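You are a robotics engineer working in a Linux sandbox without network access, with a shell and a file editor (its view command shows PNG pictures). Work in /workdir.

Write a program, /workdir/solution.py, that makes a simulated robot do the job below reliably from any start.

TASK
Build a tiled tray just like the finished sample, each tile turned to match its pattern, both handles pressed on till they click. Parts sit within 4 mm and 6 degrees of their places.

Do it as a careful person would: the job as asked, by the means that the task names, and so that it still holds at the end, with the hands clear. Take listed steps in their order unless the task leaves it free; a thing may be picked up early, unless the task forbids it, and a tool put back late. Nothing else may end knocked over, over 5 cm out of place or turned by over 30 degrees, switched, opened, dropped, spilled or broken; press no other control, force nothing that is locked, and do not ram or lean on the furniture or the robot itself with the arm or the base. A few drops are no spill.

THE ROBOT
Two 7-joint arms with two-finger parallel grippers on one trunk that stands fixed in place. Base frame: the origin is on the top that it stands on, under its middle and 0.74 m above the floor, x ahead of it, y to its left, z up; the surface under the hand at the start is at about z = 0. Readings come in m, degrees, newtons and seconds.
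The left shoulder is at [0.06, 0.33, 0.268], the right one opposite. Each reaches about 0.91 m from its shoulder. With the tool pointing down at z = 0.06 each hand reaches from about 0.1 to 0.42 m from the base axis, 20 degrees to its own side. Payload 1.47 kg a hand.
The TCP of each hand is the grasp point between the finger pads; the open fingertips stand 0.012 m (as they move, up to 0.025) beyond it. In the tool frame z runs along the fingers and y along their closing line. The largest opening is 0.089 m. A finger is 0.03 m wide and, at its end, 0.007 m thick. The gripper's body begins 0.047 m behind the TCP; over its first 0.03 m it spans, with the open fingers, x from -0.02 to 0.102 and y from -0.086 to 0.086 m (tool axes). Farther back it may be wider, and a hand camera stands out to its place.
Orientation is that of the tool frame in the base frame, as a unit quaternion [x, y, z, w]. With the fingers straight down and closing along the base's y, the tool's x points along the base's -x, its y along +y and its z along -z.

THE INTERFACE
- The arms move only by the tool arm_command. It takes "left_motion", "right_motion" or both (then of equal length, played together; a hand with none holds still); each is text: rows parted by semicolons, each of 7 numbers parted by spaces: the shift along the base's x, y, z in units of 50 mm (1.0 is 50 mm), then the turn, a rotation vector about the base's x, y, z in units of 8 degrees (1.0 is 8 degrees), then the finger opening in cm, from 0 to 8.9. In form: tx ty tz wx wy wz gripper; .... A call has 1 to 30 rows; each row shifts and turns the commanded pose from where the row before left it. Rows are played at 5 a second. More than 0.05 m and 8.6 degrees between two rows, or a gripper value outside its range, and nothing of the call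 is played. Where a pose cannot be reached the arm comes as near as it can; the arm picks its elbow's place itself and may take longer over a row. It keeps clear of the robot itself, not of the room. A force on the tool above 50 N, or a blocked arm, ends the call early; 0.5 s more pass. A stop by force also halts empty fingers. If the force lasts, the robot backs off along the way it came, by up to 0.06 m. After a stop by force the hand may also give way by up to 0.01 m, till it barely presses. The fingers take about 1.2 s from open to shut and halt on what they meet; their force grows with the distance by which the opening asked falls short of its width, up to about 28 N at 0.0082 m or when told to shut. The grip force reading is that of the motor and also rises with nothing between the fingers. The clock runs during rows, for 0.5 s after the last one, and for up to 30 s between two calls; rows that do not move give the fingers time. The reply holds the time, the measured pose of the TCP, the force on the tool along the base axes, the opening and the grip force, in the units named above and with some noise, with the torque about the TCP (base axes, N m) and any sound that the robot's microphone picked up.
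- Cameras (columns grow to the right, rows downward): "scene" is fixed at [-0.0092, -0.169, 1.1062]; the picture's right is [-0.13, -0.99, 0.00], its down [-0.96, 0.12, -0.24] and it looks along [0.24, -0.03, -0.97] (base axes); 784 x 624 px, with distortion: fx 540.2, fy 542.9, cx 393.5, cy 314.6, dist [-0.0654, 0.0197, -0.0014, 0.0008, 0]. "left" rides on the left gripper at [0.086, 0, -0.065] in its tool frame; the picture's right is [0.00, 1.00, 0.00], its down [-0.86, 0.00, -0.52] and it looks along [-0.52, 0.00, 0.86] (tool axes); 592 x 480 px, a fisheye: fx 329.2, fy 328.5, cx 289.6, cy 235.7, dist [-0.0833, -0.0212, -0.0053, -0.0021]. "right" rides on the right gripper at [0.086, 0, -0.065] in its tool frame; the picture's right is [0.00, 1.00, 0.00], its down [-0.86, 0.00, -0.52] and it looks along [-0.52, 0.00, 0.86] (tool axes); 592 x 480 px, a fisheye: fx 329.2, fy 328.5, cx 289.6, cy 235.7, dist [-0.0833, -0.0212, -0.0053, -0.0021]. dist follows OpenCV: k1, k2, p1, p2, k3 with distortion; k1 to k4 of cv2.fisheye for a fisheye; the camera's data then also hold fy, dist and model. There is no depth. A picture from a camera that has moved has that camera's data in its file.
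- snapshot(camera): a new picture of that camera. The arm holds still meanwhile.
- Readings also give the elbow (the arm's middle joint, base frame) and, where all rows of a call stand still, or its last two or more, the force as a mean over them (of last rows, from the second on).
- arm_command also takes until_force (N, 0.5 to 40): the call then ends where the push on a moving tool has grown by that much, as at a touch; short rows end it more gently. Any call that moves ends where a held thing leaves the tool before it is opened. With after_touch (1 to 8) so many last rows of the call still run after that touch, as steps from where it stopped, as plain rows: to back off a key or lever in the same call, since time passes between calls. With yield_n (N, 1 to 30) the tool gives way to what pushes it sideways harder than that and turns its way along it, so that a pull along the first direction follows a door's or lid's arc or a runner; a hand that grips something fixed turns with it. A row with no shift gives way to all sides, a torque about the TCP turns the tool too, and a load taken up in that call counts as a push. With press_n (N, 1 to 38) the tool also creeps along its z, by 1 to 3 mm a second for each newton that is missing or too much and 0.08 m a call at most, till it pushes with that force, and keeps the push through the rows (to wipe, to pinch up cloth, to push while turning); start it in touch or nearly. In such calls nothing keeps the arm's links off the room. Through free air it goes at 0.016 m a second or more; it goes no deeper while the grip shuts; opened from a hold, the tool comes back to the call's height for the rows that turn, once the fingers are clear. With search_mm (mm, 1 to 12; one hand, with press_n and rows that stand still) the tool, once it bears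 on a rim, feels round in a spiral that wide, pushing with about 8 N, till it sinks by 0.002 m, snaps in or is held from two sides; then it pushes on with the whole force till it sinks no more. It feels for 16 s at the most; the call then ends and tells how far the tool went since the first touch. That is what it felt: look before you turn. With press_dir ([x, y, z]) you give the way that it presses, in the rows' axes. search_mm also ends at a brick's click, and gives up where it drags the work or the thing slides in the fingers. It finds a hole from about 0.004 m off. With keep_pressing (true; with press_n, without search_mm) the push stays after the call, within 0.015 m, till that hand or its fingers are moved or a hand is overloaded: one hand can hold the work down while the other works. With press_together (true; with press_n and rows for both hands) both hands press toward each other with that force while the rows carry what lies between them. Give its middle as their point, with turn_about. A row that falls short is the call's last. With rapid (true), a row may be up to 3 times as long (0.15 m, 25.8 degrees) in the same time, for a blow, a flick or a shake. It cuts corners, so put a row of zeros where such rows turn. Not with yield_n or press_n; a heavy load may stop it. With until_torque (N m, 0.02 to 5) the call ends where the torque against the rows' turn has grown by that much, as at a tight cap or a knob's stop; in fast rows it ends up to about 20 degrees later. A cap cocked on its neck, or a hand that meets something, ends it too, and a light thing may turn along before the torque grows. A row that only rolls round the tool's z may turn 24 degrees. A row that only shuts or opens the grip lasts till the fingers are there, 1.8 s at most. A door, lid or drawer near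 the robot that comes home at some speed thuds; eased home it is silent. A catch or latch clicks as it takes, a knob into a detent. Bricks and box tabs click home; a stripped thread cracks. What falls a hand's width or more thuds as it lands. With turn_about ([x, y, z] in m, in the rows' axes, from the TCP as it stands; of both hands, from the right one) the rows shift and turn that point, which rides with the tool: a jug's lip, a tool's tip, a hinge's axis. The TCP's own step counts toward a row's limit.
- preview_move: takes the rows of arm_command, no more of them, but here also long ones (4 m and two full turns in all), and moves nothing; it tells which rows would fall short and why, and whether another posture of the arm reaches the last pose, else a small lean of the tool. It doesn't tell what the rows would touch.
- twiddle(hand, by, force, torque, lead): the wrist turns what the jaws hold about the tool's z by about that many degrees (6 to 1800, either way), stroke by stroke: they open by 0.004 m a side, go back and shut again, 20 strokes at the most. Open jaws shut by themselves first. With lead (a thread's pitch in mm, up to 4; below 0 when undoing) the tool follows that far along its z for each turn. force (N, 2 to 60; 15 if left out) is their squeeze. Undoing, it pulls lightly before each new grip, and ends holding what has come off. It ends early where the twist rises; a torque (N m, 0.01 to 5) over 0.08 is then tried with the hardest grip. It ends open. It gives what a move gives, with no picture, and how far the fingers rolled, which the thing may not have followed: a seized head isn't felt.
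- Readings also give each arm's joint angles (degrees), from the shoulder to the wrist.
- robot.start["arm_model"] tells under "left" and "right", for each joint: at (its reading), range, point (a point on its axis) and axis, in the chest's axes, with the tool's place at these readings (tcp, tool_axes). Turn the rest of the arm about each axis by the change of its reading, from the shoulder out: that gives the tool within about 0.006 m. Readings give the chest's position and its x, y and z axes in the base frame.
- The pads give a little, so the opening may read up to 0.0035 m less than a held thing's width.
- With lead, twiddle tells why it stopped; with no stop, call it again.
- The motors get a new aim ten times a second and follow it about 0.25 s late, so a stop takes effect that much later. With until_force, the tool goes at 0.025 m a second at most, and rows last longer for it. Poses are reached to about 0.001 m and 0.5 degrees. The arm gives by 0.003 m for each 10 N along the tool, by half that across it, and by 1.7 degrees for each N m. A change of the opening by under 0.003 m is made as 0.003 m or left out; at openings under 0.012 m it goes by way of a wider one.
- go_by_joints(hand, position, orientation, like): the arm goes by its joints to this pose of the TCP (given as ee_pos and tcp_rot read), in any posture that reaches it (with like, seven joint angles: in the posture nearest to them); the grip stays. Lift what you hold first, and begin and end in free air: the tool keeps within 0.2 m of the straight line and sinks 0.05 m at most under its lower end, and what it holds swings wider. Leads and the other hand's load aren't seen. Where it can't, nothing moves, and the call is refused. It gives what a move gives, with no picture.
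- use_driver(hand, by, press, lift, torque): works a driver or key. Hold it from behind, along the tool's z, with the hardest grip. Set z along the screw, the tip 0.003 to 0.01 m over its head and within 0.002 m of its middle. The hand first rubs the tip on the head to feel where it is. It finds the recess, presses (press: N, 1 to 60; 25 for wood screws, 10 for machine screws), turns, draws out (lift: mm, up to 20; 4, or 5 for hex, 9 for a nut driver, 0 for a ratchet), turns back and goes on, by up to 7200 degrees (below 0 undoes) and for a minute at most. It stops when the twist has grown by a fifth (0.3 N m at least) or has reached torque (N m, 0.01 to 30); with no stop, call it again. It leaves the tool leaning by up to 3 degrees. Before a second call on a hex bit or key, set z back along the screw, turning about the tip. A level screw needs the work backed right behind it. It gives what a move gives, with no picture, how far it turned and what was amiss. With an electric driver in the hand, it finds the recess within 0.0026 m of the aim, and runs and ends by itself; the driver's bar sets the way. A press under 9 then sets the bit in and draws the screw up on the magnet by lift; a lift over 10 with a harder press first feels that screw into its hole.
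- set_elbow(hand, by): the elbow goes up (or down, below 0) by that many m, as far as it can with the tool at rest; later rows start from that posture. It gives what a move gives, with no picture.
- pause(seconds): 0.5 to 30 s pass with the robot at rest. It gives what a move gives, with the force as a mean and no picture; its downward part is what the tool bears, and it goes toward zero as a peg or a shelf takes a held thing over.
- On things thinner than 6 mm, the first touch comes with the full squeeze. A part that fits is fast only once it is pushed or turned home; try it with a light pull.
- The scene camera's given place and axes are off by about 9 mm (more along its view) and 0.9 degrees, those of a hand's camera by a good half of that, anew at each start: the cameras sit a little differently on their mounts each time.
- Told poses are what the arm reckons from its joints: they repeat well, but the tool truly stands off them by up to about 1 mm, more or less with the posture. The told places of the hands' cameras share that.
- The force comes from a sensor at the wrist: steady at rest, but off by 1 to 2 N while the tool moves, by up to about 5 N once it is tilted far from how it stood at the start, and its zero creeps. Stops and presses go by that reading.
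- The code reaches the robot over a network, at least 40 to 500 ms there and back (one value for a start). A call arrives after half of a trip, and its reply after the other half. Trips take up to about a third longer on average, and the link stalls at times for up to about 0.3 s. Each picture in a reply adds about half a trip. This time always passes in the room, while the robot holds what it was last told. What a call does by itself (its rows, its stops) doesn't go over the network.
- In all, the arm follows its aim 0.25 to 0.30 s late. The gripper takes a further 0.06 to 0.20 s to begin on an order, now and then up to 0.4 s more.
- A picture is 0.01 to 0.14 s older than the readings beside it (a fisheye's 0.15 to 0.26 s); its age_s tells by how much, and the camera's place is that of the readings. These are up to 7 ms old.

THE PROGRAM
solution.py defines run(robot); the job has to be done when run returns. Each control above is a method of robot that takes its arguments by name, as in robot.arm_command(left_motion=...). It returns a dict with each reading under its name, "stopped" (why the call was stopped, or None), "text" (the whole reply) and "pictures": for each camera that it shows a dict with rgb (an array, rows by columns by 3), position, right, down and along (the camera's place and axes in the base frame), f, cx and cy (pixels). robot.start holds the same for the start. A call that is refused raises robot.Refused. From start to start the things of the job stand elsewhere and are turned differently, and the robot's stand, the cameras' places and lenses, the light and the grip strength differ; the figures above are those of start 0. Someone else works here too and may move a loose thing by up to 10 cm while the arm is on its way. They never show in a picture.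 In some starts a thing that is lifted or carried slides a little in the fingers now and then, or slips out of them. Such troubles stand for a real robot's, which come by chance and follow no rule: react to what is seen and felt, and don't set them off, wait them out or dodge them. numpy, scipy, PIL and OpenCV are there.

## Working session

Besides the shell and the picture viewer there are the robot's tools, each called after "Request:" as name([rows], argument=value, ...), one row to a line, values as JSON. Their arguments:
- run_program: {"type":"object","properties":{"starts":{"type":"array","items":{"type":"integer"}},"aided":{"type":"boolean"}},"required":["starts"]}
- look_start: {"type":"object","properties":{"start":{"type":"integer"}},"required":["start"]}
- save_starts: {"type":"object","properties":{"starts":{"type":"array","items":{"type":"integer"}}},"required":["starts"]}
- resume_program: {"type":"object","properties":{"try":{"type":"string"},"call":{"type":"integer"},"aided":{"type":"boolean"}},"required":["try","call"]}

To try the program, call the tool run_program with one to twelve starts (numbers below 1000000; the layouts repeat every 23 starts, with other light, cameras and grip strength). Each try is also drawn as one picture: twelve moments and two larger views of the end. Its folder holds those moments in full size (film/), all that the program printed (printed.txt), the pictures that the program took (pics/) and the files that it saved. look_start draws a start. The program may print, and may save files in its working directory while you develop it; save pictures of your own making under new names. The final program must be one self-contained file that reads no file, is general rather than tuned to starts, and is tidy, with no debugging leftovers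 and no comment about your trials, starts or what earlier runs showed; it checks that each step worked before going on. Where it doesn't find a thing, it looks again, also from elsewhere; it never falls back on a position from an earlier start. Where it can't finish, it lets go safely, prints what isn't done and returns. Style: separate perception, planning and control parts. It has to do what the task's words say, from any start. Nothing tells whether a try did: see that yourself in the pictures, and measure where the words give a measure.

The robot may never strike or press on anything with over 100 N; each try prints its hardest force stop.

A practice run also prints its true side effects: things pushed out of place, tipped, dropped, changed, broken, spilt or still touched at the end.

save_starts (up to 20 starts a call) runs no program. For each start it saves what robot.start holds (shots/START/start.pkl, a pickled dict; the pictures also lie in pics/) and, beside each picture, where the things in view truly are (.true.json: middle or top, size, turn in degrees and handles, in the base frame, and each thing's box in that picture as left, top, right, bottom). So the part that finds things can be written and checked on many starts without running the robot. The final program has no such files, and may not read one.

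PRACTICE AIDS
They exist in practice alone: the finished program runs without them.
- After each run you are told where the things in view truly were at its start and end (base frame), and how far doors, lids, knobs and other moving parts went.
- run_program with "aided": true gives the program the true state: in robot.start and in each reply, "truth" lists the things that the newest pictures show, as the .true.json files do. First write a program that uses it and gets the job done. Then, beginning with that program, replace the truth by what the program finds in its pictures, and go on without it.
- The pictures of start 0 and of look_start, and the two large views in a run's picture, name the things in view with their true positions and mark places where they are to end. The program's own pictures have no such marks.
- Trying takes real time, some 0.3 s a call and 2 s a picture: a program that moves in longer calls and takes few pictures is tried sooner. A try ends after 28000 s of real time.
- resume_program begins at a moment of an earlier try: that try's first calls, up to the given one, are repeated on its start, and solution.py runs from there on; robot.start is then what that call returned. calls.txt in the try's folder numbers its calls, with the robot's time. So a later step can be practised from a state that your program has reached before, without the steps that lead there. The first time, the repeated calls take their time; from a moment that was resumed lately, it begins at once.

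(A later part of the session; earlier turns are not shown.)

```bash
cd /workdir && ls && wc -l src/*.py dev.py && cat src/a_base.py src/b_parts.py
```

```text
__pycache__
build.sh
cal4.pkl
cam0.py
cams.pkl
dev.py
k0.py
k1.py
k2.py
lay.py
ld.py
mock.py
mont.py
montage.py
pics
pp.pkl
proto.py
runs
shots
solution.py
src
start0
t1.py
t10.py
t11.py
t12.py
t13.py
t14.py
t15.py
t16.py
t17.py
t18.py
t2.py
t3.py
t4.py
t5.py
t6.py
t7.py
t8.py
view
x1.py
xlib.py
  199 src/a_base.py
  133 src/b_parts.py
  212 src/c_see.py
  218 src/c_shape.py
  280 src/d_arm.py
  167 src/e_plan.py
  133 src/f_hand.py
  204 src/g_cell.py
  327 src/h_build.py
   64 dev.py
 1937 total
"""Builds the tiled tray: long rails, twelve tiles, short rails, two handles.

The file has five parts: geometry, what is known of the parts, perception, planning and control.
Lengths are in metres and angles in radians unless a name says otherwise. Poses are 4 x 4 matrices.
"""
import functools
import itertools

import cv2
import numpy as np
from scipy.optimize import least_squares
from scipy.sparse.csgraph import dijkstra
from scipy.spatial.transform import Rotation

# ======================================================================================
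# Geometry
# ======================================================================================

MM = 0.001
DEG = np.pi / 180
X, Y, Z = np.eye(3)


def pose(position=(0, 0, 0), rotvec=(0, 0, 0)):
    matrix = np.eye(4)
    matrix[:3, :3] = cv2.Rodrigues(np.array(rotvec, float))[0]
    matrix[:3, 3] = position
    return matrix


def shift(x=0.0, y=0.0, z=0.0):
    return pose((x, y, z))


def turn(axis, angle):
    return pose(rotvec=axis * angle)


def flat_pose(x, y, z, yaw):
    return pose((x, y, z), (0, 0, yaw))


def inverse(matrix):
    result = np.eye(4)
    result[:3, :3] = matrix[:3, :3].T
    result[:3, 3] = -matrix[:3, :3].T @ matrix[:3, 3]
    return result


def apply(matrix, points):
    return np.asarray(points, float) @ matrix[:3, :3].T + matrix[:3, 3]


def rotvec_of(matrix):
    return Rotation.from_matrix(matrix[:3, :3]).as_rotvec()


def yaw_of(matrix):
    return np.arctan2(matrix[1, 0], matrix[0, 0])


def tilt_of(matrix):
    return np.arccos(np.clip(matrix[2, 2], -1, 1))


def wrap(angle, period=2 * np.pi):
    return (angle + period / 2) % period - period / 2


def norm(vectors):
    return np.linalg.norm(vectors, axis=-1)


def unit(vectors):
    return vectors / np.maximum(norm(vectors), 1e-12)[..., None]


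def gap_between(a, b):
    """Distance and angle from pose a to pose b."""
    return norm(a[:3, 3] - b[:3, 3]), norm(rotvec_of(inverse(a) @ b))


def blend(a, b, share):
    """The pose that lies that share of the straight way from a to b."""
    result = pose(rotvec=share * rotvec_of(b @ inverse(a))) @ a
    result[:3, 3] = a[:3, 3] + share * (b[:3, 3] - a[:3, 3])
    return result


def tool_pose(position, yaw, pitch=0.0):
    """Tool pointing down with its camera facing along yaw; pitch turns the camera's gaze downward."""
    return pose(position, (0, 0, yaw)) @ turn(Y, pitch + np.pi)


def grid(xs, ys, z=0.0):
    return np.stack(np.broadcast_arrays(np.asarray(xs)[:, None], np.asarray(ys)[None, :], z), -1)


def rotations(axis, angles):
    cross = np.cross(np.eye(3), axis)
    angles = np.asarray(angles)[..., None, None]
    return np.eye(3) + np.sin(angles) * cross + (1 - np.cos(angles)) * cross @ cross


def rotate(matrices, vectors):
    return (matrices @ np.asarray(vectors)[..., None])[..., 0]


def unrotate(matrices, vectors):
    return rotate(np.swapaxes(matrices, -1, -2), vectors)


def dot(a, b):
    return np.sum(a * b, -1)


def angle_about(axis, a, b):
    """The turn about an axis that takes a toward b."""
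    return np.arctan2(dot(axis, np.cross(a, b)), dot(a, b) - dot(a, axis) * dot(b, axis))


def angles_giving(axis, a, b, product):
    """Both turns of a about an axis after which its dot product with b is as asked (nan if none)."""
    along = dot(a, axis) * dot(b, axis)
    with np.errstate(invalid="ignore", divide="ignore"):
        spread = np.arccos((product - along) / (norm(np.cross(axis, a)) * norm(np.cross(axis, b))))
    return angle_about(axis, a, b) + spread, angle_about(axis, a, b) - spread


def beads(radius, *corners, step=0.04):
    """Spheres (x, y, z, radius) strung along a polyline."""
    corners = np.array(corners, float)
    lines = [np.linspace(a, b, int(norm(b - a) / step) + 1, endpoint=False) for a, b in zip(corners, corners[1:])]
    centres = np.vstack(lines + [corners[-1:]])
    return np.c_[centres, np.full(len(centres), radius)]


def moved_spheres(matrix, spheres):
    return np.c_[apply(matrix, spheres[:, :3]), spheres[:, 3]]


class Solid:
    """A convex prism: a counter-clockwise outline in the xy plane of a frame, drawn out along its z."""

    def __init__(self, frame, outline, length):
        outline = np.array(outline, float)
        count = len(outline)
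        low, high = (apply(frame, np.c_[outline, np.full(count, z)]) for z in (-length / 2, length / 2))
        this, after = np.arange(count), np.roll(np.arange(count), -1)
        self.frame, self.half = frame, np.append(abs(outline).max(0), length / 2)
        self.corners = np.vstack([low, high])
        self.normals = np.vstack([unit(np.cross(low[after] - low, frame[:3, 2])), -frame[:3, 2], frame[:3, 2]])
        self.offsets = dot(self.normals, np.vstack([low, low[:1], high[:1]]))
        self.edges = np.stack([np.vstack([low[after], low, high]), np.vstack([high[after], low[after], high[after]])], 1)
        self.faces = np.c_[np.tile(this, 3), np.r_[after, np.full(count, count), np.full(count, count + 1)]]

    def outline(self, eye):
        """The edges that bound the solid as seen from an eye, and the outward normals of their planes of sight."""
        facing = self.normals @ eye > self.offsets
        edges = self.edges[facing[self.faces[:, 0]] != facing[self.faces[:, 1]]]
        outward = unit(np.cross(edges[:, 0] - eye, edges[:, 1] - eye))
        return edges, outward * np.sign(outward @ (eye - self.frame[:3, 3]))[:, None]

    def overlaps(self, eye, points):
        """Whether the lines of sight through points meet the solid."""
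        return ((points - eye) @ self.outline(eye)[1].T < 0).all(-1)

    def hides(self, eye, points):
        facing = self.normals @ eye > self.offsets
        behind = (points @ self.normals[facing].T < self.offsets[facing] - 0.3 * MM).all(-1)
        return behind & self.overlaps(eye, points) & facing.any()


def block(xs, ys, zs):
    """A box from its extents in mm."""
    centre, size = np.mean([xs, ys, zs], 1) * MM, np.ptp([xs, ys, zs], axis=1) * MM
    return Solid(shift(*centre), np.array([(1, 1), (-1, 1), (-1, -1), (1, -1)]) * size[:2] / 2, size[2])


def circle(x, y, radius, count=16):
    angles = np.arange(count) * 2 * np.pi / count
    return np.c_[x + radius * np.cos(angles), y + radius * np.sin(angles)]


def rod(a, b, diameter):
    """A round bar between two points with the same y, in mm."""
    a, b = np.array(a) * MM, np.array(b) * MM
    frame = pose((a + b) / 2, Y * np.arctan2(b[0] - a[0], b[2] - a[2]))
    return Solid(frame, circle(0, 0, 1.01 * diameter * MM / 2), norm(b - a))


def box_gaps(points, frames, halves):
    """Signed distances from points [..., 3] to boxes: [..., boxes]."""
    axes = frames[:, :3, :3]
    local = (points @ axes.transpose(1, 0, 2).reshape(3, -1)).reshape(*points.shape[:-1], -1, 3)
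    beyond = abs(local - unrotate(axes, frames[:, :3, 3])) - halves
    return norm(np.maximum(beyond, 0)) + np.minimum(beyond.max(-1), 0)


# ======================================================================================
# The parts, the finished tray, the gripper and the bench
# ======================================================================================

BLUE, GOLD, WHITE, RED = (.04, .12, .62), (.92, .66, .14), (.92, .92, .88), (.78, .16, .08)
GREEN, ORANGE, YELLOW = (.13, .42, .17), (.88, .45, .08), (.95, .80, .22)


def petal(x, y, degrees, start, end, half_width):
    outline = [(start + (end - start) * s, half_width * w)
               for s, w in ((0, 0), (.53, 1), (.84, .85), (1, 0), (.84, -.85), (.53, -1))]
    return np.array(outline) @ rotations(Z, degrees * DEG)[:2, :2].T + (x, y)


def stripe(x0, x1, y0=-30, y1=30):
    return np.array([(x0, y0), (x1, y0), (x1, y1), (x0, y1)], float)


def corner_pattern():
    shapes = [(BLUE, stripe(-30, 30)), (GOLD, stripe(13.4, 16.5, -30, 16.5)), (GOLD, stripe(-30, 16.5, 13.4, 16.5))]
    for degrees in (192.75, 225, 257.25):
        shapes += [(WHITE, petal(13, 13, degrees, 5.4, 39, 5.8)), (GOLD, petal(13, 13, degrees, 14.9, 30.8, 2.5))]
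    return shapes + [(RED, circle(12.5, 12.5, 6, 48))]


def border_pattern():
    shapes = [(WHITE, stripe(-30, 30)), (GOLD, stripe(13.3, 30)), (BLUE, stripe(16.55, 30)),
              (GREEN, stripe(-11, 9.9, -.42, .42))]
    shapes += [(GREEN, petal(9.9, 0, 180 + degrees, 3.4, 24.75, 3.75)) for degrees in (-66, -33, 33, 66)]
    shapes += [(RED, circle(-14.05 + y, -x, 2.87, 48)) for x, y in circle(0, 0, 4.48, 5)]
    return shapes + [(GOLD, circle(-14.05, 0, 2.47, 48))]


def flower_pattern():
    shapes = [(WHITE, stripe(-30, 30)), (YELLOW, circle(25.2, 0, 49, 96)), (ORANGE, petal(25.2, 0, 180, 8.4, 44.2, 5.3))]
    for degrees, length, half_width in ((25, 38, 4.7), (50, 28.9, 3.8), (75, 25.9, 3.6)):
        shapes += [(ORANGE, petal(25.2, 0, 180 + side * degrees, 8.4, length, half_width)) for side in (1, -1)]
    return shapes + [(colour, circle(25.2, 0, radius, 48)) for colour, radius in ((BLUE, 13), (WHITE, 7.8), (RED, 4.1))]


def painted(shapes):
    """A tile's face at two pixels a millimetre, indexed [x, y]."""
    face = np.zeros((500, 500, 3), np.float32)
    for colour, outline in shapes:
        cv2.fillPoly(face, [np.round(((outline[:, ::-1] + 25) * 10 - 0.5) * 16).astype(np.int32)], colour, shift=4)
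    return cv2.resize(face, (100, 100), interpolation=cv2.INTER_AREA)


class Kind:
    """The shape and look of a sort of part, in its own frame: x along it, z up as it sits in the tray."""

    def __init__(self, name, colour, plain, shiny=(), face=None):
        self.name, self.colour, self.face = name, colour, face
        self.plain, self.solids = plain, [*plain, *shiny]
        self.corners = np.vstack([solid.corners for solid in self.solids])
        self.length, self.width, self.height = np.ptp(self.corners, axis=0)


class Part:
    def __init__(self, kind, placement):
        self.kind, self.pose = kind, placement

    def corners(self):
        return apply(self.pose, self.kind.corners)

    def resting(self, height=0.0):
        """The same part with its lowest point at a height."""
        return Part(self.kind, shift(z=height - self.corners()[:, 2].min()) @ self.pose)


def boxes_of(parts):
    solids = [(part.pose @ solid.frame, solid.half) for part in parts for solid in part.kind.solids]
    return tuple(np.array(column) for column in zip(*solids))


def rail_kind(name, length, tongue):
    end = length / 2
    return Kind(name, "dark wood", [block((17 - end, end - 17), (-8, 8), (-10, 10)), block((-end, end), (-8, 8), tongue)])


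def handle_kind():
    solids = [rod((-51, 0, 0), (51, 0, 0), 10)]
    for side in (1, -1):
        bends = [(side * x, 0, z) for x, z in ((49, 0.3), (80, -9.5), (84.5, -16), (84.5, -24))]
        solids += [rod(a, b, 10) for a, b in zip(bends, bends[1:])]
        solids.append(rod((side * 84.5, 0, -23), (side * 84.5, 0, -40), 14))
    return Kind("handle", "black", solids)


TILE_BLOCK = block((-25, 25), (-25, 25), (-9, 0))
CORNER, BORDER, FLOWER = TILES = [Kind(name, "glaze", [TILE_BLOCK], face=painted(shapes)) for name, shapes in (
    ("corner tile", corner_pattern()), ("border tile", border_pattern()), ("flower tile", flower_pattern()))]
LONG_RAIL, SHORT_RAIL = RAILS = rail_kind("long rail", 235, (-10, 0)), rail_kind("short rail", 185, (0, 10))
HANDLE = handle_kind()
PIN_PLACES = [(x, y) for x in (109.5, -109.5) for y in (84.5, -84.5)]
PIN_TOP = 31 * MM
BOARD = Kind("tray bottom", "light wood", [block((-117.5, 117.5), (-92.5, 92.5), (-8, 0))],
             [rod((x, y, 0), (x, y, PIN_TOP / MM), 5) for x, y in PIN_PLACES])
TILE_ON_RACK = 17 * MM


def fingertip(opening):
    """How far the fingertips stand beyond the TCP: the fingers swing on links."""
    return np.sqrt(0.055 ** 2 - (opening / 2 - 0.009) ** 2) - 0.0293


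def gripper_kind(opening):
    """The gripper in the tool frame, a little enlarged: what it hides from its camera."""
    tip, half = fingertip(opening) / MM, opening / 2 / MM
    solids = [block((-30, 44), (-46, 46), (-150, -41))]
    for side in (1, -1):
        solids += [block((-17, 17), side * np.array([half - 1.5, half + out]), (tip - back, tip - front))
                   for out, front, back in ((10, -2, 20), (14, 12, 45), (26, 34, 60), (44, 48, 90))]
    return Kind("gripper", "black", solids)


# The bench, in a frame under the middle of the tile rack's width.
RACK_X = 0.33
BENCH_TOP = np.array([(-0.1, -0.865), (0.74, 0.17)])
RACK = Kind("rack", "light wood", [block((168, 490), (y - 16, y + 16), (0, 8)) for y in (-86, 0, 86)]
            + [block((325, 334), (-86, 86), (0, 8))])
FIXTURES = Kind("fixtures", "", [
    block((765, 1000), (-1200, 1500), (0, 1500)),    # back wall
    block((-600, 1000), (-1200, -890), (0, 1500)),   # side wall
    block((518, 750), (-440, -150), (0, 30)),        # the sample's stand
    block((535, 750), (-435, -155), (0, 130)),       # the sample, which leans back
    block((550, 750), (-430, -160), (0, 255)),
    block((160, 480), (180, 500), (0, 55)),          # a board with food
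    block((100, 750), (500, 1500), (0, 170)),        # a pot and more beside it
    block((560, 750), (380, 1500), (0, 300))])       # a sign
PEDESTALS = Kind("arm bases and mast", "", [rod((x, y, 0), (x, y, height), diameter) for x, y, height, diameter in (
    (60, 330, 330, 100), (60, -330, 330, 100), (0, 0, 110, 100))])
```

```bash
cd /workdir && cat src/c_see.py
```

```text
# ======================================================================================
# Perception: pictures, tiles and the cameras' mounts
# ======================================================================================

NOMINAL_MOUNT = shift(.08625, 0, -.0647) @ turn(Y, -31.13 * DEG) @ turn(Z, 90 * DEG)
TILE_GRID = grid(np.arange(100) - 49.5, np.arange(100) - 49.5) * 0.5 * MM


class Camera:
    """What is learnt of a hand's camera: how it sits on the tool, and the colour in which it shows the bench."""

    def __init__(self):
        self.mount = NOMINAL_MOUNT
        self.white = np.ones(3, np.float32)
        self.calibrated = False


class View:
    """A picture of a hand's fisheye camera, with the pose of the tool when it was taken."""

    def __init__(self, picture, camera, position, opening):
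        self.picture, self.camera, self.focal = picture, camera, picture["f"]
        self.rgb = picture["rgb"].astype(np.float32) / 255
        axes = Rotation.from_matrix(np.array([picture["right"], picture["down"], picture["along"]]).T).as_matrix()
        self.tool = shift(*position)
        self.tool[:3, :3] = axes @ NOMINAL_MOUNT[:3, :3].T
        self.gripper = Part(gripper_kind(opening), self.tool)

    @property
    def eye(self):
        return (self.tool @ self.camera.mount)[:3, 3]

    def project(self, points, mount=None):
        local = apply(inverse(self.tool @ (self.camera.mount if mount is None else mount)), points)
        radius = norm(local[..., :2]) + 1e-12
        angle = np.minimum(np.arctan2(radius, local[..., 2]), 1.2)
        scale = angle * np.polyval([*self.picture["dist"][::-1], 1], angle ** 2) / radius
        lens = self.picture
        return local[..., :2] * scale[..., None] * (lens["f"], lens["fy"]) + (lens["cx"], lens["cy"])

    def colours_at(self, pixels):
        """Colours at a 2-D array of pixels, relative to the bench's colour."""
        rgb = cv2.remap(self.rgb, np.float32(pixels), None, cv2.INTER_LINEAR, borderMode=cv2.BORDER_REPLICATE)
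        return rgb / self.camera.white

    def colours(self, points):
        return self.colours_at(self.project(points))

    def sees(self, points, others=()):
        """Whether points lie in the picture, hidden neither by the gripper nor by other parts."""
        pixels = self.project(points)
        height, width = self.rgb.shape[:2]
        seen = ((pixels > 4) & (pixels < (width - 5, height - 5))).all(-1)
        seen &= norm(pixels - (self.picture["cx"], self.picture["cy"])) < 0.87 * self.focal
        for part in (self.gripper, *others):
            if seen.any():
                seen[seen] = ~hidden_by(part, self.eye, points[seen])
        return seen


def hidden_by(part, eye, points):
    eye, points = apply(inverse(part.pose), eye), apply(inverse(part.pose), points)
    low, high = np.minimum(points.min(0), eye), np.maximum(points.max(0), eye)
    hidden = np.zeros(len(points), bool)
    for solid in part.kind.solids:
        if (solid.corners.min(0) < high).all() and (solid.corners.max(0) > low).all():
            hidden |= solid.hides(eye, points)
    return hidden


class Doubt:
    """How far a pose may be off: standard deviations along and about the axes of a frame."""

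    def __init__(self, shifts_mm, turns_degrees, frame=None):
        self.spread = np.r_[np.array(shifts_mm) * MM, np.array(turns_degrees) * DEG]
        self.frame = frame

    def frame_for(self, part):
        return flat_pose(*part.pose[:3, 3], yaw_of(part.pose)) if self.frame is None else self.frame

    def motions(self, frame, points):
        """How points move for each of the six unknowns, taken in standard deviations: [n, 6, 3]."""
        axes = frame[:3, :3].T
        turns = np.cross(axes, (points - frame[:3, 3])[:, None])
        return np.concatenate([np.broadcast_to(axes, turns.shape), turns], 1) * self.spread[:, None]

    def change(self, frame, unknowns):
        step = unknowns * self.spread
        return frame @ pose(step[:3], step[3:]) @ inverse(frame)


def flat_doubt(shift_mm, turn_degrees):
    """For a thing that lies level at a known height."""
    return Doubt((shift_mm, shift_mm, 0.4), (0.1, 0.1, turn_degrees))


def fit_tile(view, tile, doubt, others=()):
    """Moves a tile till its pattern matches the picture. Gives the tile and how well it matches."""
    frame, start, placement, unknowns = doubt.frame_for(tile), tile.pose, tile.pose, np.zeros(6)
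    for blur in (6, 4, 2.5, 1.5, 1.2, 1.2):
        points = apply(placement, TILE_GRID)
        seen = np.kron(view.sees(points[2::4, 2::4], others), np.ones((4, 4), np.uint8))
        seen = cv2.erode(seen, np.ones((5, 5)), borderValue=0, iterations=2)[::2, ::2] > 0
        if seen.mean() < 0.35 or (view.eye - placement[:3, 3]) @ placement[:3, 2] < 0:
            return tile, 0.0
        pixel = norm(view.eye - placement[:3, 3]) / view.focal / (0.5 * MM)
        face = cv2.GaussianBlur(tile.kind.face, (0, 0), np.hypot(0.9 * pixel, blur), borderType=cv2.BORDER_REPLICATE)
        shown = cv2.GaussianBlur(view.colours(points), (0, 0), blur, borderType=cv2.BORDER_REPLICATE)[::2, ::2][seen]
        points = points[::2, ::2][seen]
        terms = np.c_[face[::2, ::2][seen], np.ones(len(points)), TILE_GRID[::2, ::2][seen][:, :2] * 40]
        solve = np.linalg.pinv(terms)
        tint = solve @ shown
        rest = shown - terms @ tint
        slopes = np.stack([g[::2, ::2][seen] @ tint[:3] for g in np.gradient(face, 0.5 * MM, axis=(0, 1))], 1)
        motions, sight = doubt.motions(frame, points) @ placement[:3, :3], (points - view.eye) @ placement[:3, :3]
        slides = motions[..., :2] - motions[..., 2:] * (sight[:, :2] / sight[:, 2:])[:, None]
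        effects = -(slides @ slopes).reshape(len(points), -1)
        effects = (effects - terms @ (solve @ effects)).reshape(-1, 6, 3).transpose(1, 0, 2).reshape(6, -1)
        noise = 40 * rest.var() + 1e-6
        unknowns += np.linalg.solve(effects @ effects.T / noise + np.eye(6), effects @ rest.ravel() / noise - unknowns)
        placement = doubt.change(frame, unknowns) @ start
    return Part(tile.kind, placement), likeness(shown, terms[:, :3], terms[:, 3:])


def likeness(shown, expected, shading):
    """The lower of the correlations in brightness and in hue, once smooth shading is taken out of both."""
    mix = np.array([[.33, .33, .33], [.7, -.7, 0], [.4, .4, -.8]]).T
    shown, expected = ((c - shading @ np.linalg.lstsq(shading, c, rcond=None)[0]) @ mix for c in (shown, expected))
    return min(np.sum(a * b) / np.sqrt((np.sum(a * a) + 1e-4 * len(a)) * np.sum(b * b))
               for a, b in ((shown[:, :1], expected[:, :1]), (shown[:, 1:], expected[:, 1:])))


def tile_guesses(view, centre, reach, kinds):
    """Tiles whose pattern roughly shows within reach of a point, at that point's height; the likeliest first."""
    step = 2.5 * MM
    count = int((reach + 0.03) / step)
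    fine = (np.arange(-2 * count, 2 * count) + 0.5) * step / 2
    faces = [(kind, quarter, np.ascontiguousarray(np.rot90(cv2.resize(kind.face[5:-5, 5:-5], (18, 18),
              interpolation=cv2.INTER_AREA), quarter))) for kind in kinds for quarter in range(4)]
    guesses = []
    for yaw in np.arange(0, 90, 11.25) * DEG:
        frame = flat_pose(*centre, yaw)
        plane = view.colours(apply(frame, grid(fine, fine)))
        plane = cv2.resize(plane, None, fx=0.5, fy=0.5, interpolation=cv2.INTER_AREA)
        scores = np.array([cv2.matchTemplate(plane, face, cv2.TM_CCOEFF_NORMED) for _, _, face in faces])
        best = scores.max(0)
        for i, j in np.argwhere((best > 0.45) & (best == cv2.dilate(best, np.ones((9, 9))))):
            kind, quarter, _ = faces[scores[:, i, j].argmax()]
            place = frame @ flat_pose((i + 9 - count) * step, (j + 9 - count) * step, 0, quarter * np.pi / 2)
            if norm(place[:3, 3] - centre) < reach:
                guesses.append((best[i, j], Part(kind, place)))
    return apart([tile for _, tile in sorted(guesses, key=lambda guess: -guess[0])], 0.015)


def apart(parts, distance):
    """The parts that keep a distance from all kept before them."""
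    kept = []
    for part in parts:
        if all(norm(part.pose[:2, 3] - other.pose[:2, 3]) > distance for other in kept):
            kept.append(part)
    return kept


GOOD_TILE_MATCH = 0.78


def find_tiles(view, centre, reach, kinds=TILES, doubt=flat_doubt(5, 10), others=()):
    fits = [fit_tile(view, guess, doubt, others) for guess in tile_guesses(view, centre, reach, kinds)]
    return apart([tile for tile, match in sorted(fits, key=lambda fit: -fit[1]) if match > GOOD_TILE_MATCH], 0.04)


def calibrate(camera, views, centre):
    """Finds the mount for which the tiles about a point of the rack lie in the same places in all views."""
    sightings = []
    for view in views:
        sightings += [(view, tile) for tile in find_tiles(view, centre, 0.17)]
    for _ in range(2):
        tiles = apart([tile for _, tile in sightings], 0.04)
        places = np.array([tile.pose[:3, 3] for tile in tiles])
        owners = [norm(places - tile.pose[:3, 3]).argmin() for _, tile in sightings]
        pixels = [view.project(tile.pose[:3, 3]) for view, tile in sightings]

        def mount_of(unknowns):
            return NOMINAL_MOUNT @ pose(unknowns[:3], unknowns[3:6])

        def misses(unknowns):
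            mount = mount_of(unknowns)
            points = np.c_[unknowns[7:].reshape(-1, 2), np.full(len(tiles), TILE_ON_RACK + unknowns[6])]
            seen = {view: view.project(points, mount) for view in views}
            errors = [seen[view][owner] - pixel for (view, _), owner, pixel in zip(sightings, owners, pixels)]
            return np.r_[np.ravel(errors), unknowns[:7] / np.array([.02, .02, .02, .04, .04, .04, .001])]

        found = least_squares(misses, np.r_[np.zeros(7), places[:, :2].ravel()], x_scale=MM, loss="soft_l1", f_scale=0.4)
        camera.mount = mount_of(found.x)
        errors = norm(found.fun[:-7].reshape(-1, 2))
        places[:, :2], places[:, 2] = found.x[7:].reshape(-1, 2), TILE_ON_RACK
        fits = [(view, *fit_tile(view, Part(tile.kind, flat_pose(*places[owner], yaw_of(tile.pose))), flat_doubt(2, 3)))
                for (view, tile), owner, error in zip(sightings, owners, errors) if error < 3]
        sightings = [(view, tile) for view, tile, match in fits if match > GOOD_TILE_MATCH]
    camera.calibrated = len({view for view, _ in sightings}) >= 4 and len(sightings) >= 12 and np.median(errors) < 0.8


def bench_colour(views):
    """The commonest bright colour of the bench's top."""
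    samples = []
    for view in views:
        points = grid(np.arange(0.1, 0.72, 0.01), view.eye[1] + np.arange(-0.3, 0.3, 0.01))
        samples.append((view.colours(points) * view.camera.white)[view.sees(points)])
    samples = np.vstack(samples)
    return np.median(samples[samples.sum(1) > np.quantile(samples.sum(1), 0.45)], axis=0)
```

```bash
cd /workdir && cat src/c_shape.py
```

```text
# ======================================================================================
# Perception: wooden parts and handles, by their outlines
# ======================================================================================

def colour_level(colour, rgb):
    """Rises by about 1 from the bench into a part of that colour, and is above 0 only within one."""
    redness = np.log((rgb[..., 0] + 0.03) / (rgb[..., 1] + 0.03))
    if colour == "black":
        return np.minimum(np.log(0.36 / (rgb.max(-1) + 0.03)) / 0.6, (0.45 - redness) / 0.12)
    return np.minimum((redness - (0.3 if colour == "dark wood" else 0.12)) / 0.16, 2.2)


def outline_points(view, part, others):
    """Points on a part's outline that a view shows against something unlike it, and their outward normals."""
    eye = apply(inverse(part.pose), view.eye)
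    edges, normals = (np.concatenate(found) for found in zip(*(solid.outline(eye) for solid in part.kind.plain)))
    spans = norm(unit(edges[:, 0] - eye) - unit(edges[:, 1] - eye)) * view.focal
    counts = np.ceil((spans - 2.5) / 6).astype(int)
    shares = np.concatenate([(np.arange(count) + 0.5) / max(count, 1) for count in counts])[:, None]
    edges, normals = np.repeat(edges, counts, 0), np.repeat(normals, counts, 0) @ part.pose[:3, :3].T
    points = apply(part.pose, edges[:, 0] + shares * (edges[:, 1] - edges[:, 0]))
    beside = points + normals * 2.5 * norm(points - view.eye)[:, None] / view.focal
    others = [other for other in others if other is not part]
    keep = view.sees(beside, others)
    for other in [part] + [other for other in others if other.kind.colour == part.kind.colour]:
        eye, sights = apply(inverse(other.pose), view.eye), apply(inverse(other.pose), beside)
        for solid in other.kind.solids:
            keep &= ~solid.overlaps(eye, sights)
    return points[keep], normals[keep]


class Profiles:
    """The pictures across the expected outlines of some parts, from inside to outside.

    Offsets count in pixels, or in strides of 0.7 mm where the pixels are finer.
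    """

    def __init__(self, views, parts, others, doubt, frame, reach):
        self.offsets = np.arange(-2 * reach - 9, 2 * reach + 10) / 2
        rows = [self._sample(view, part, list(others) + parts, doubt, frame) for view in views for part in parts]
        self.effects, self.steps, self.slopes, self.noise = (np.concatenate(column) for column in zip(*rows))

    def _sample(self, view, part, others, doubt, frame):
        points, normals = outline_points(view, part, others)
        if not len(points):
            return np.zeros((0, 6)), np.zeros((0, len(self.offsets))), np.zeros((0, len(self.offsets))), np.zeros(0)
        pixels = view.project(points)
        along = unit(view.project(points + 0.1 * MM * np.cross(normals, unit(points - view.eye))) - pixels)
        across = along[:, ::-1] * (1, -1)
        gain = dot(view.project(points + 0.1 * MM * normals) - pixels, across) / (0.1 * MM)
        stride = np.sign(gain) * np.maximum(abs(gain) * 0.7 * MM, 1)
        across, gain = across * stride[:, None], gain / stride
        lines = pixels[:, None] + self.offsets[:, None] * across[:, None]
        rgb = np.mean([view.colours_at(lines + aside * along[:, None]) for aside in (-1.2, 0, 1.2)], 0)
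        level = colour_level(part.kind.colour, rgb)
        inside, outside = np.roll(level, 4, 1), np.roll(level, -4, 1)
        steps = np.clip(inside - outside, 0, 1) * np.clip(1 + 2 * np.maximum(inside, np.roll(level, 9, 1)), 0, 1)
        steps[:, :9] = steps[:, -4:] = 0
        effects = dot(doubt.motions(frame, points), normals[:, None]) * gain[:, None]
        # An edge that faces downward borders on its own shadow and is less sure.
        return effects, steps, norm(np.gradient(rgb ** 2.2, axis=1)), np.where(normals[:, 2] < -0.05, 2.0, 0.5)

    def search(self, unknowns, scale):
        """The change of the unknowns, among random ones, that puts most of the outline on a step in colour."""
        tries = np.random.default_rng(0).normal(size=(2500, 6)) * scale * np.linspace(0, 1.6, 2500)[:, None] ** 0.5
        blur = 0.5 + 0.15 * scale * np.sqrt(np.mean(np.sum(self.effects ** 2, 1)))
        steps = cv2.GaussianBlur(self.steps * np.clip(self.slopes / 0.1, 0.1, 1), (0, 1), 2 * blur).ravel()
        width = len(self.offsets)
        columns = np.clip(np.round(2 * tries @ self.effects.T) + width // 2, 0, width - 1).astype(int)
        support = steps[columns + np.arange(len(self.effects)) * width] @ self.leverage().sum(1)
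        return tries[np.argmax(support * (1 - 0.01 * np.sum((tries + unknowns) ** 2, 1)))]

    def leverage(self):
        """Each point's share in fixing each of the unknowns that matter."""
        squares = self.effects ** 2
        squares = squares[:, squares.max(0) > 0.15 * np.median(np.sort(squares.max(0))[-3:])]
        return squares / squares.sum(0)

    def refine(self, unknowns):
        """The change of the unknowns that puts the outline on the sharpest edges nearby."""
        evidence = self.slopes * self.steps * np.exp(-(self.offsets / 3) ** 2)
        rows, peak = np.arange(len(evidence)), np.clip(evidence.argmax(1), 1, len(self.offsets) - 2)
        before, top, after = (self.slopes[rows, peak + k] for k in (-1, 0, 1))
        found = self.offsets[peak] + np.clip((after - before) / (4 * np.maximum(2 * top - before - after, 1e-6)), -.4, .4)
        trust, change = self.steps[rows, peak] * np.minimum(top / 0.06, 1) / self.noise ** 2 / 4, np.zeros(6)
        for scale in (4, 2, 1, 1):
            weights = trust / (1 + ((found - self.effects @ change) / (scale * self.noise)) ** 2)
            weighted = self.effects.T * weights
            change = np.linalg.solve(weighted @ self.effects + np.eye(6), weighted @ found - unknowns)
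        return change

    def match(self):
        """The share of the outline that lies on a step in colour, for the unknown that is worst supported."""
        hits = self.steps[:, abs(self.offsets) <= 1].max(1)
        return (hits @ self.leverage()).min()


def fit_outlines(views, parts, doubt, others=()):
    """Moves some parts as one till their outlines match the pictures. Gives the change and how well they match."""
    frame, unknowns = doubt.frame_for(parts[0]), np.zeros(6)
    others = [other for other in others if other not in parts]
    for scale in (1, 0.7, 0.25, 0, 0, None):
        change = doubt.change(frame, unknowns)
        moved = [Part(part.kind, change @ part.pose) for part in parts]
        profiles = Profiles(views, moved, others, doubt, frame, int(50 * (scale or 0)) + 3)
        if len(profiles.steps) < 15:
            return np.eye(4), 0.0
        if scale is None:
            return change, profiles.match()
        unknowns += profiles.search(unknowns, scale) if scale else profiles.refine(unknowns)


def footprint_guesses(views, model, area, others, count):
    """Where a resting part's footprint stands out in its colour, within an area of the bench; the likeliest first."""
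    step, half = 3 * MM, 52
    points = grid(*(np.arange(low - half * step, high + half * step, step) for low, high in area.T), model.pose[2, 3])
    shown, seen = 0, 0.2
    for view in views:
        ground = (view.eye + (points - view.eye) * view.eye[2] / (view.eye[2] - model.pose[2, 3]))[..., :2]
        sees = cv2.resize(np.float32(view.sees(points[1::3, 1::3], others)), points.shape[1::-1])
        sees *= ((ground > area[0]) & (ground < area[1])).all(-1)
        shown = shown + sees * np.clip(0.3 + colour_level(model.kind.colour, view.colours(points)), 0, 1)
        seen = seen + sees
    shown = np.float32(shown / seen)
    models, scores = [Part(model.kind, turn(Z, yaw) @ model.pose) for yaw in np.arange(0, 360, 4) * DEG], []
    for turned in models:
        inside = np.zeros((2 * half + 1, 2 * half + 1), np.float32)
        for solid in turned.kind.plain:
            hull = cv2.convexHull(np.int32((apply(turned.pose, solid.corners)[:, 1::-1] / step + half) * 16))
            cv2.fillConvexPoly(inside, hull, 1, shift=4)
        inside = cv2.erode(inside, np.ones((2, 2)))
        around = cv2.dilate(inside, np.ones((9, 9))) - cv2.dilate(inside, np.ones((5, 5)))
        scores.append(cv2.matchTemplate(shown, inside / inside.sum() - around / around.sum(), cv2.TM_CCORR))
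    scores, points = np.array(scores), points[half:-half, half:-half]
    best = scores.max(0)
    peaks = np.argwhere((best > 0.2) & (best == cv2.dilate(best, np.ones((7, 7)))))
    return [Part(model.kind, shift(*points[i, j, :2]) @ models[scores[:, i, j].argmax()].pose)
            for i, j in sorted(peaks, key=lambda peak: -best[tuple(peak)])[:count]]


# ======================================================================================
# Perception: any loose part
# ======================================================================================

LEVELS = np.array([0, 8, 17]) * MM  # the bench; the rack or the tray's bottom; tiles on those
ANY_LIE = Doubt((3, 3, 3), (4, 2.5, 2))


def rolls_of(kind):
    """The turns about its length in which a part can rest, the usual ones first."""
    return np.array((0, 87, -87) if kind is HANDLE else (0, 90, -90, 180) if kind in RAILS else (0,)) * DEG


def good_match(kind):
    return {"glaze": GOOD_TILE_MATCH, "black": 0.6}.get(kind.colour, 0.7)


def fit_part(views, part, doubt, others):
    """Moves a part till it matches the pictures. Gives a new part and how well it matches."""
    others = [other for other in others if other is not part]
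    if part.kind in TILES:
        return max((fit_tile(view, part, doubt, others) for view in views), key=lambda fit: fit[1])
    change, match = fit_outlines(views, [part], doubt, others)
    return Part(part.kind, change @ part.pose), match


def fit_loose(views, part, others):
    """Fits a part in any lie, but takes it to rest flat where that suits the pictures as well."""
    others = [other for other in others if other is not part]
    free, match = fit_part(views, part, ANY_LIE, others)
    level = flat_pose(*free.pose[:3, 3], yaw_of(free.pose))
    flat = min((Part(part.kind, level @ turn(X, roll)).resting(height) for roll in rolls_of(part.kind) for height in LEVELS),
               key=lambda model: np.ptp(model.corners() - free.corners(), axis=0).max() + gap_between(model.pose, free.pose)[0])
    if abs(flat.corners() - free.corners()).max() < (7 if part.kind is HANDLE else 3.5) * MM:
        flat, flat_match = fit_part(views, flat, flat_doubt(2, 1.5), others)
        if flat_match > match - 0.1:
            return flat, flat_match
    return free, match


def find_shapes(views, kind, wanted, area, others):
    """Up to so many rails, handles or bottoms. Unusual lies are tried only if some are still missing."""
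    found, rolls = [], rolls_of(kind)
    for tried, height in ((rolls[:2 if kind is HANDLE else 1], 0), (rolls, 0), (rolls, 8 * MM), (rolls, 20 * MM)):
        fits = [fit_loose(views, guess, others + found) if height else fit_part(views, guess, flat_doubt(4, 2.5), others + found)
                for roll in tried
                for guess in footprint_guesses(views, Part(kind, turn(X, roll)).resting(height), area, others + found, 3 * wanted + 1)]
        for part, match in sorted(fits, key=lambda fit: -fit[1]):
            if match > good_match(kind) + 0.05 and len(found) < wanted and not any(meet(part, other) for other in others + found):
                found.append(part)
        if len(found) == wanted:
            break
    return found


def meet(a, b):
    """Whether two parts would take up the same room."""
    return any(box_gaps(one.pose[None, :3, 3], *boxes_of([other])).min() < MM for one, other in ((a, b), (b, a)))


def all_tiles(views, others):
    """Every tile that some picture shows, wherever it lies."""
    fits = []
    for view in views:
        for guess in tile_guesses(view, np.append(view.eye[:2], TILE_ON_RACK), 0.3, TILES):
            if all(norm(guess.pose[:2, 3] - tile.pose[:2, 3]) > 0.02 for tile, match in fits if match > 0.9):
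                rough, match = fit_tile(view, guess, Doubt((5, 5, 4), (3, 3, 10)), others)
                fits += [fit_loose([view], rough, others)] if match > GOOD_TILE_MATCH else []
    return apart([tile for tile, match in sorted(fits, key=lambda fit: -fit[1]) if match > GOOD_TILE_MATCH], 0.03)


def rack_middle(tiles):
    """The y of the middle one of the rack's three slats, from the tiles on them."""
    ys = np.array([tile.pose[1, 3] for tile in tiles])
    slats = np.round((ys - np.median(ys)) / 0.085)
    return np.median(ys - 0.085 * slats)
```

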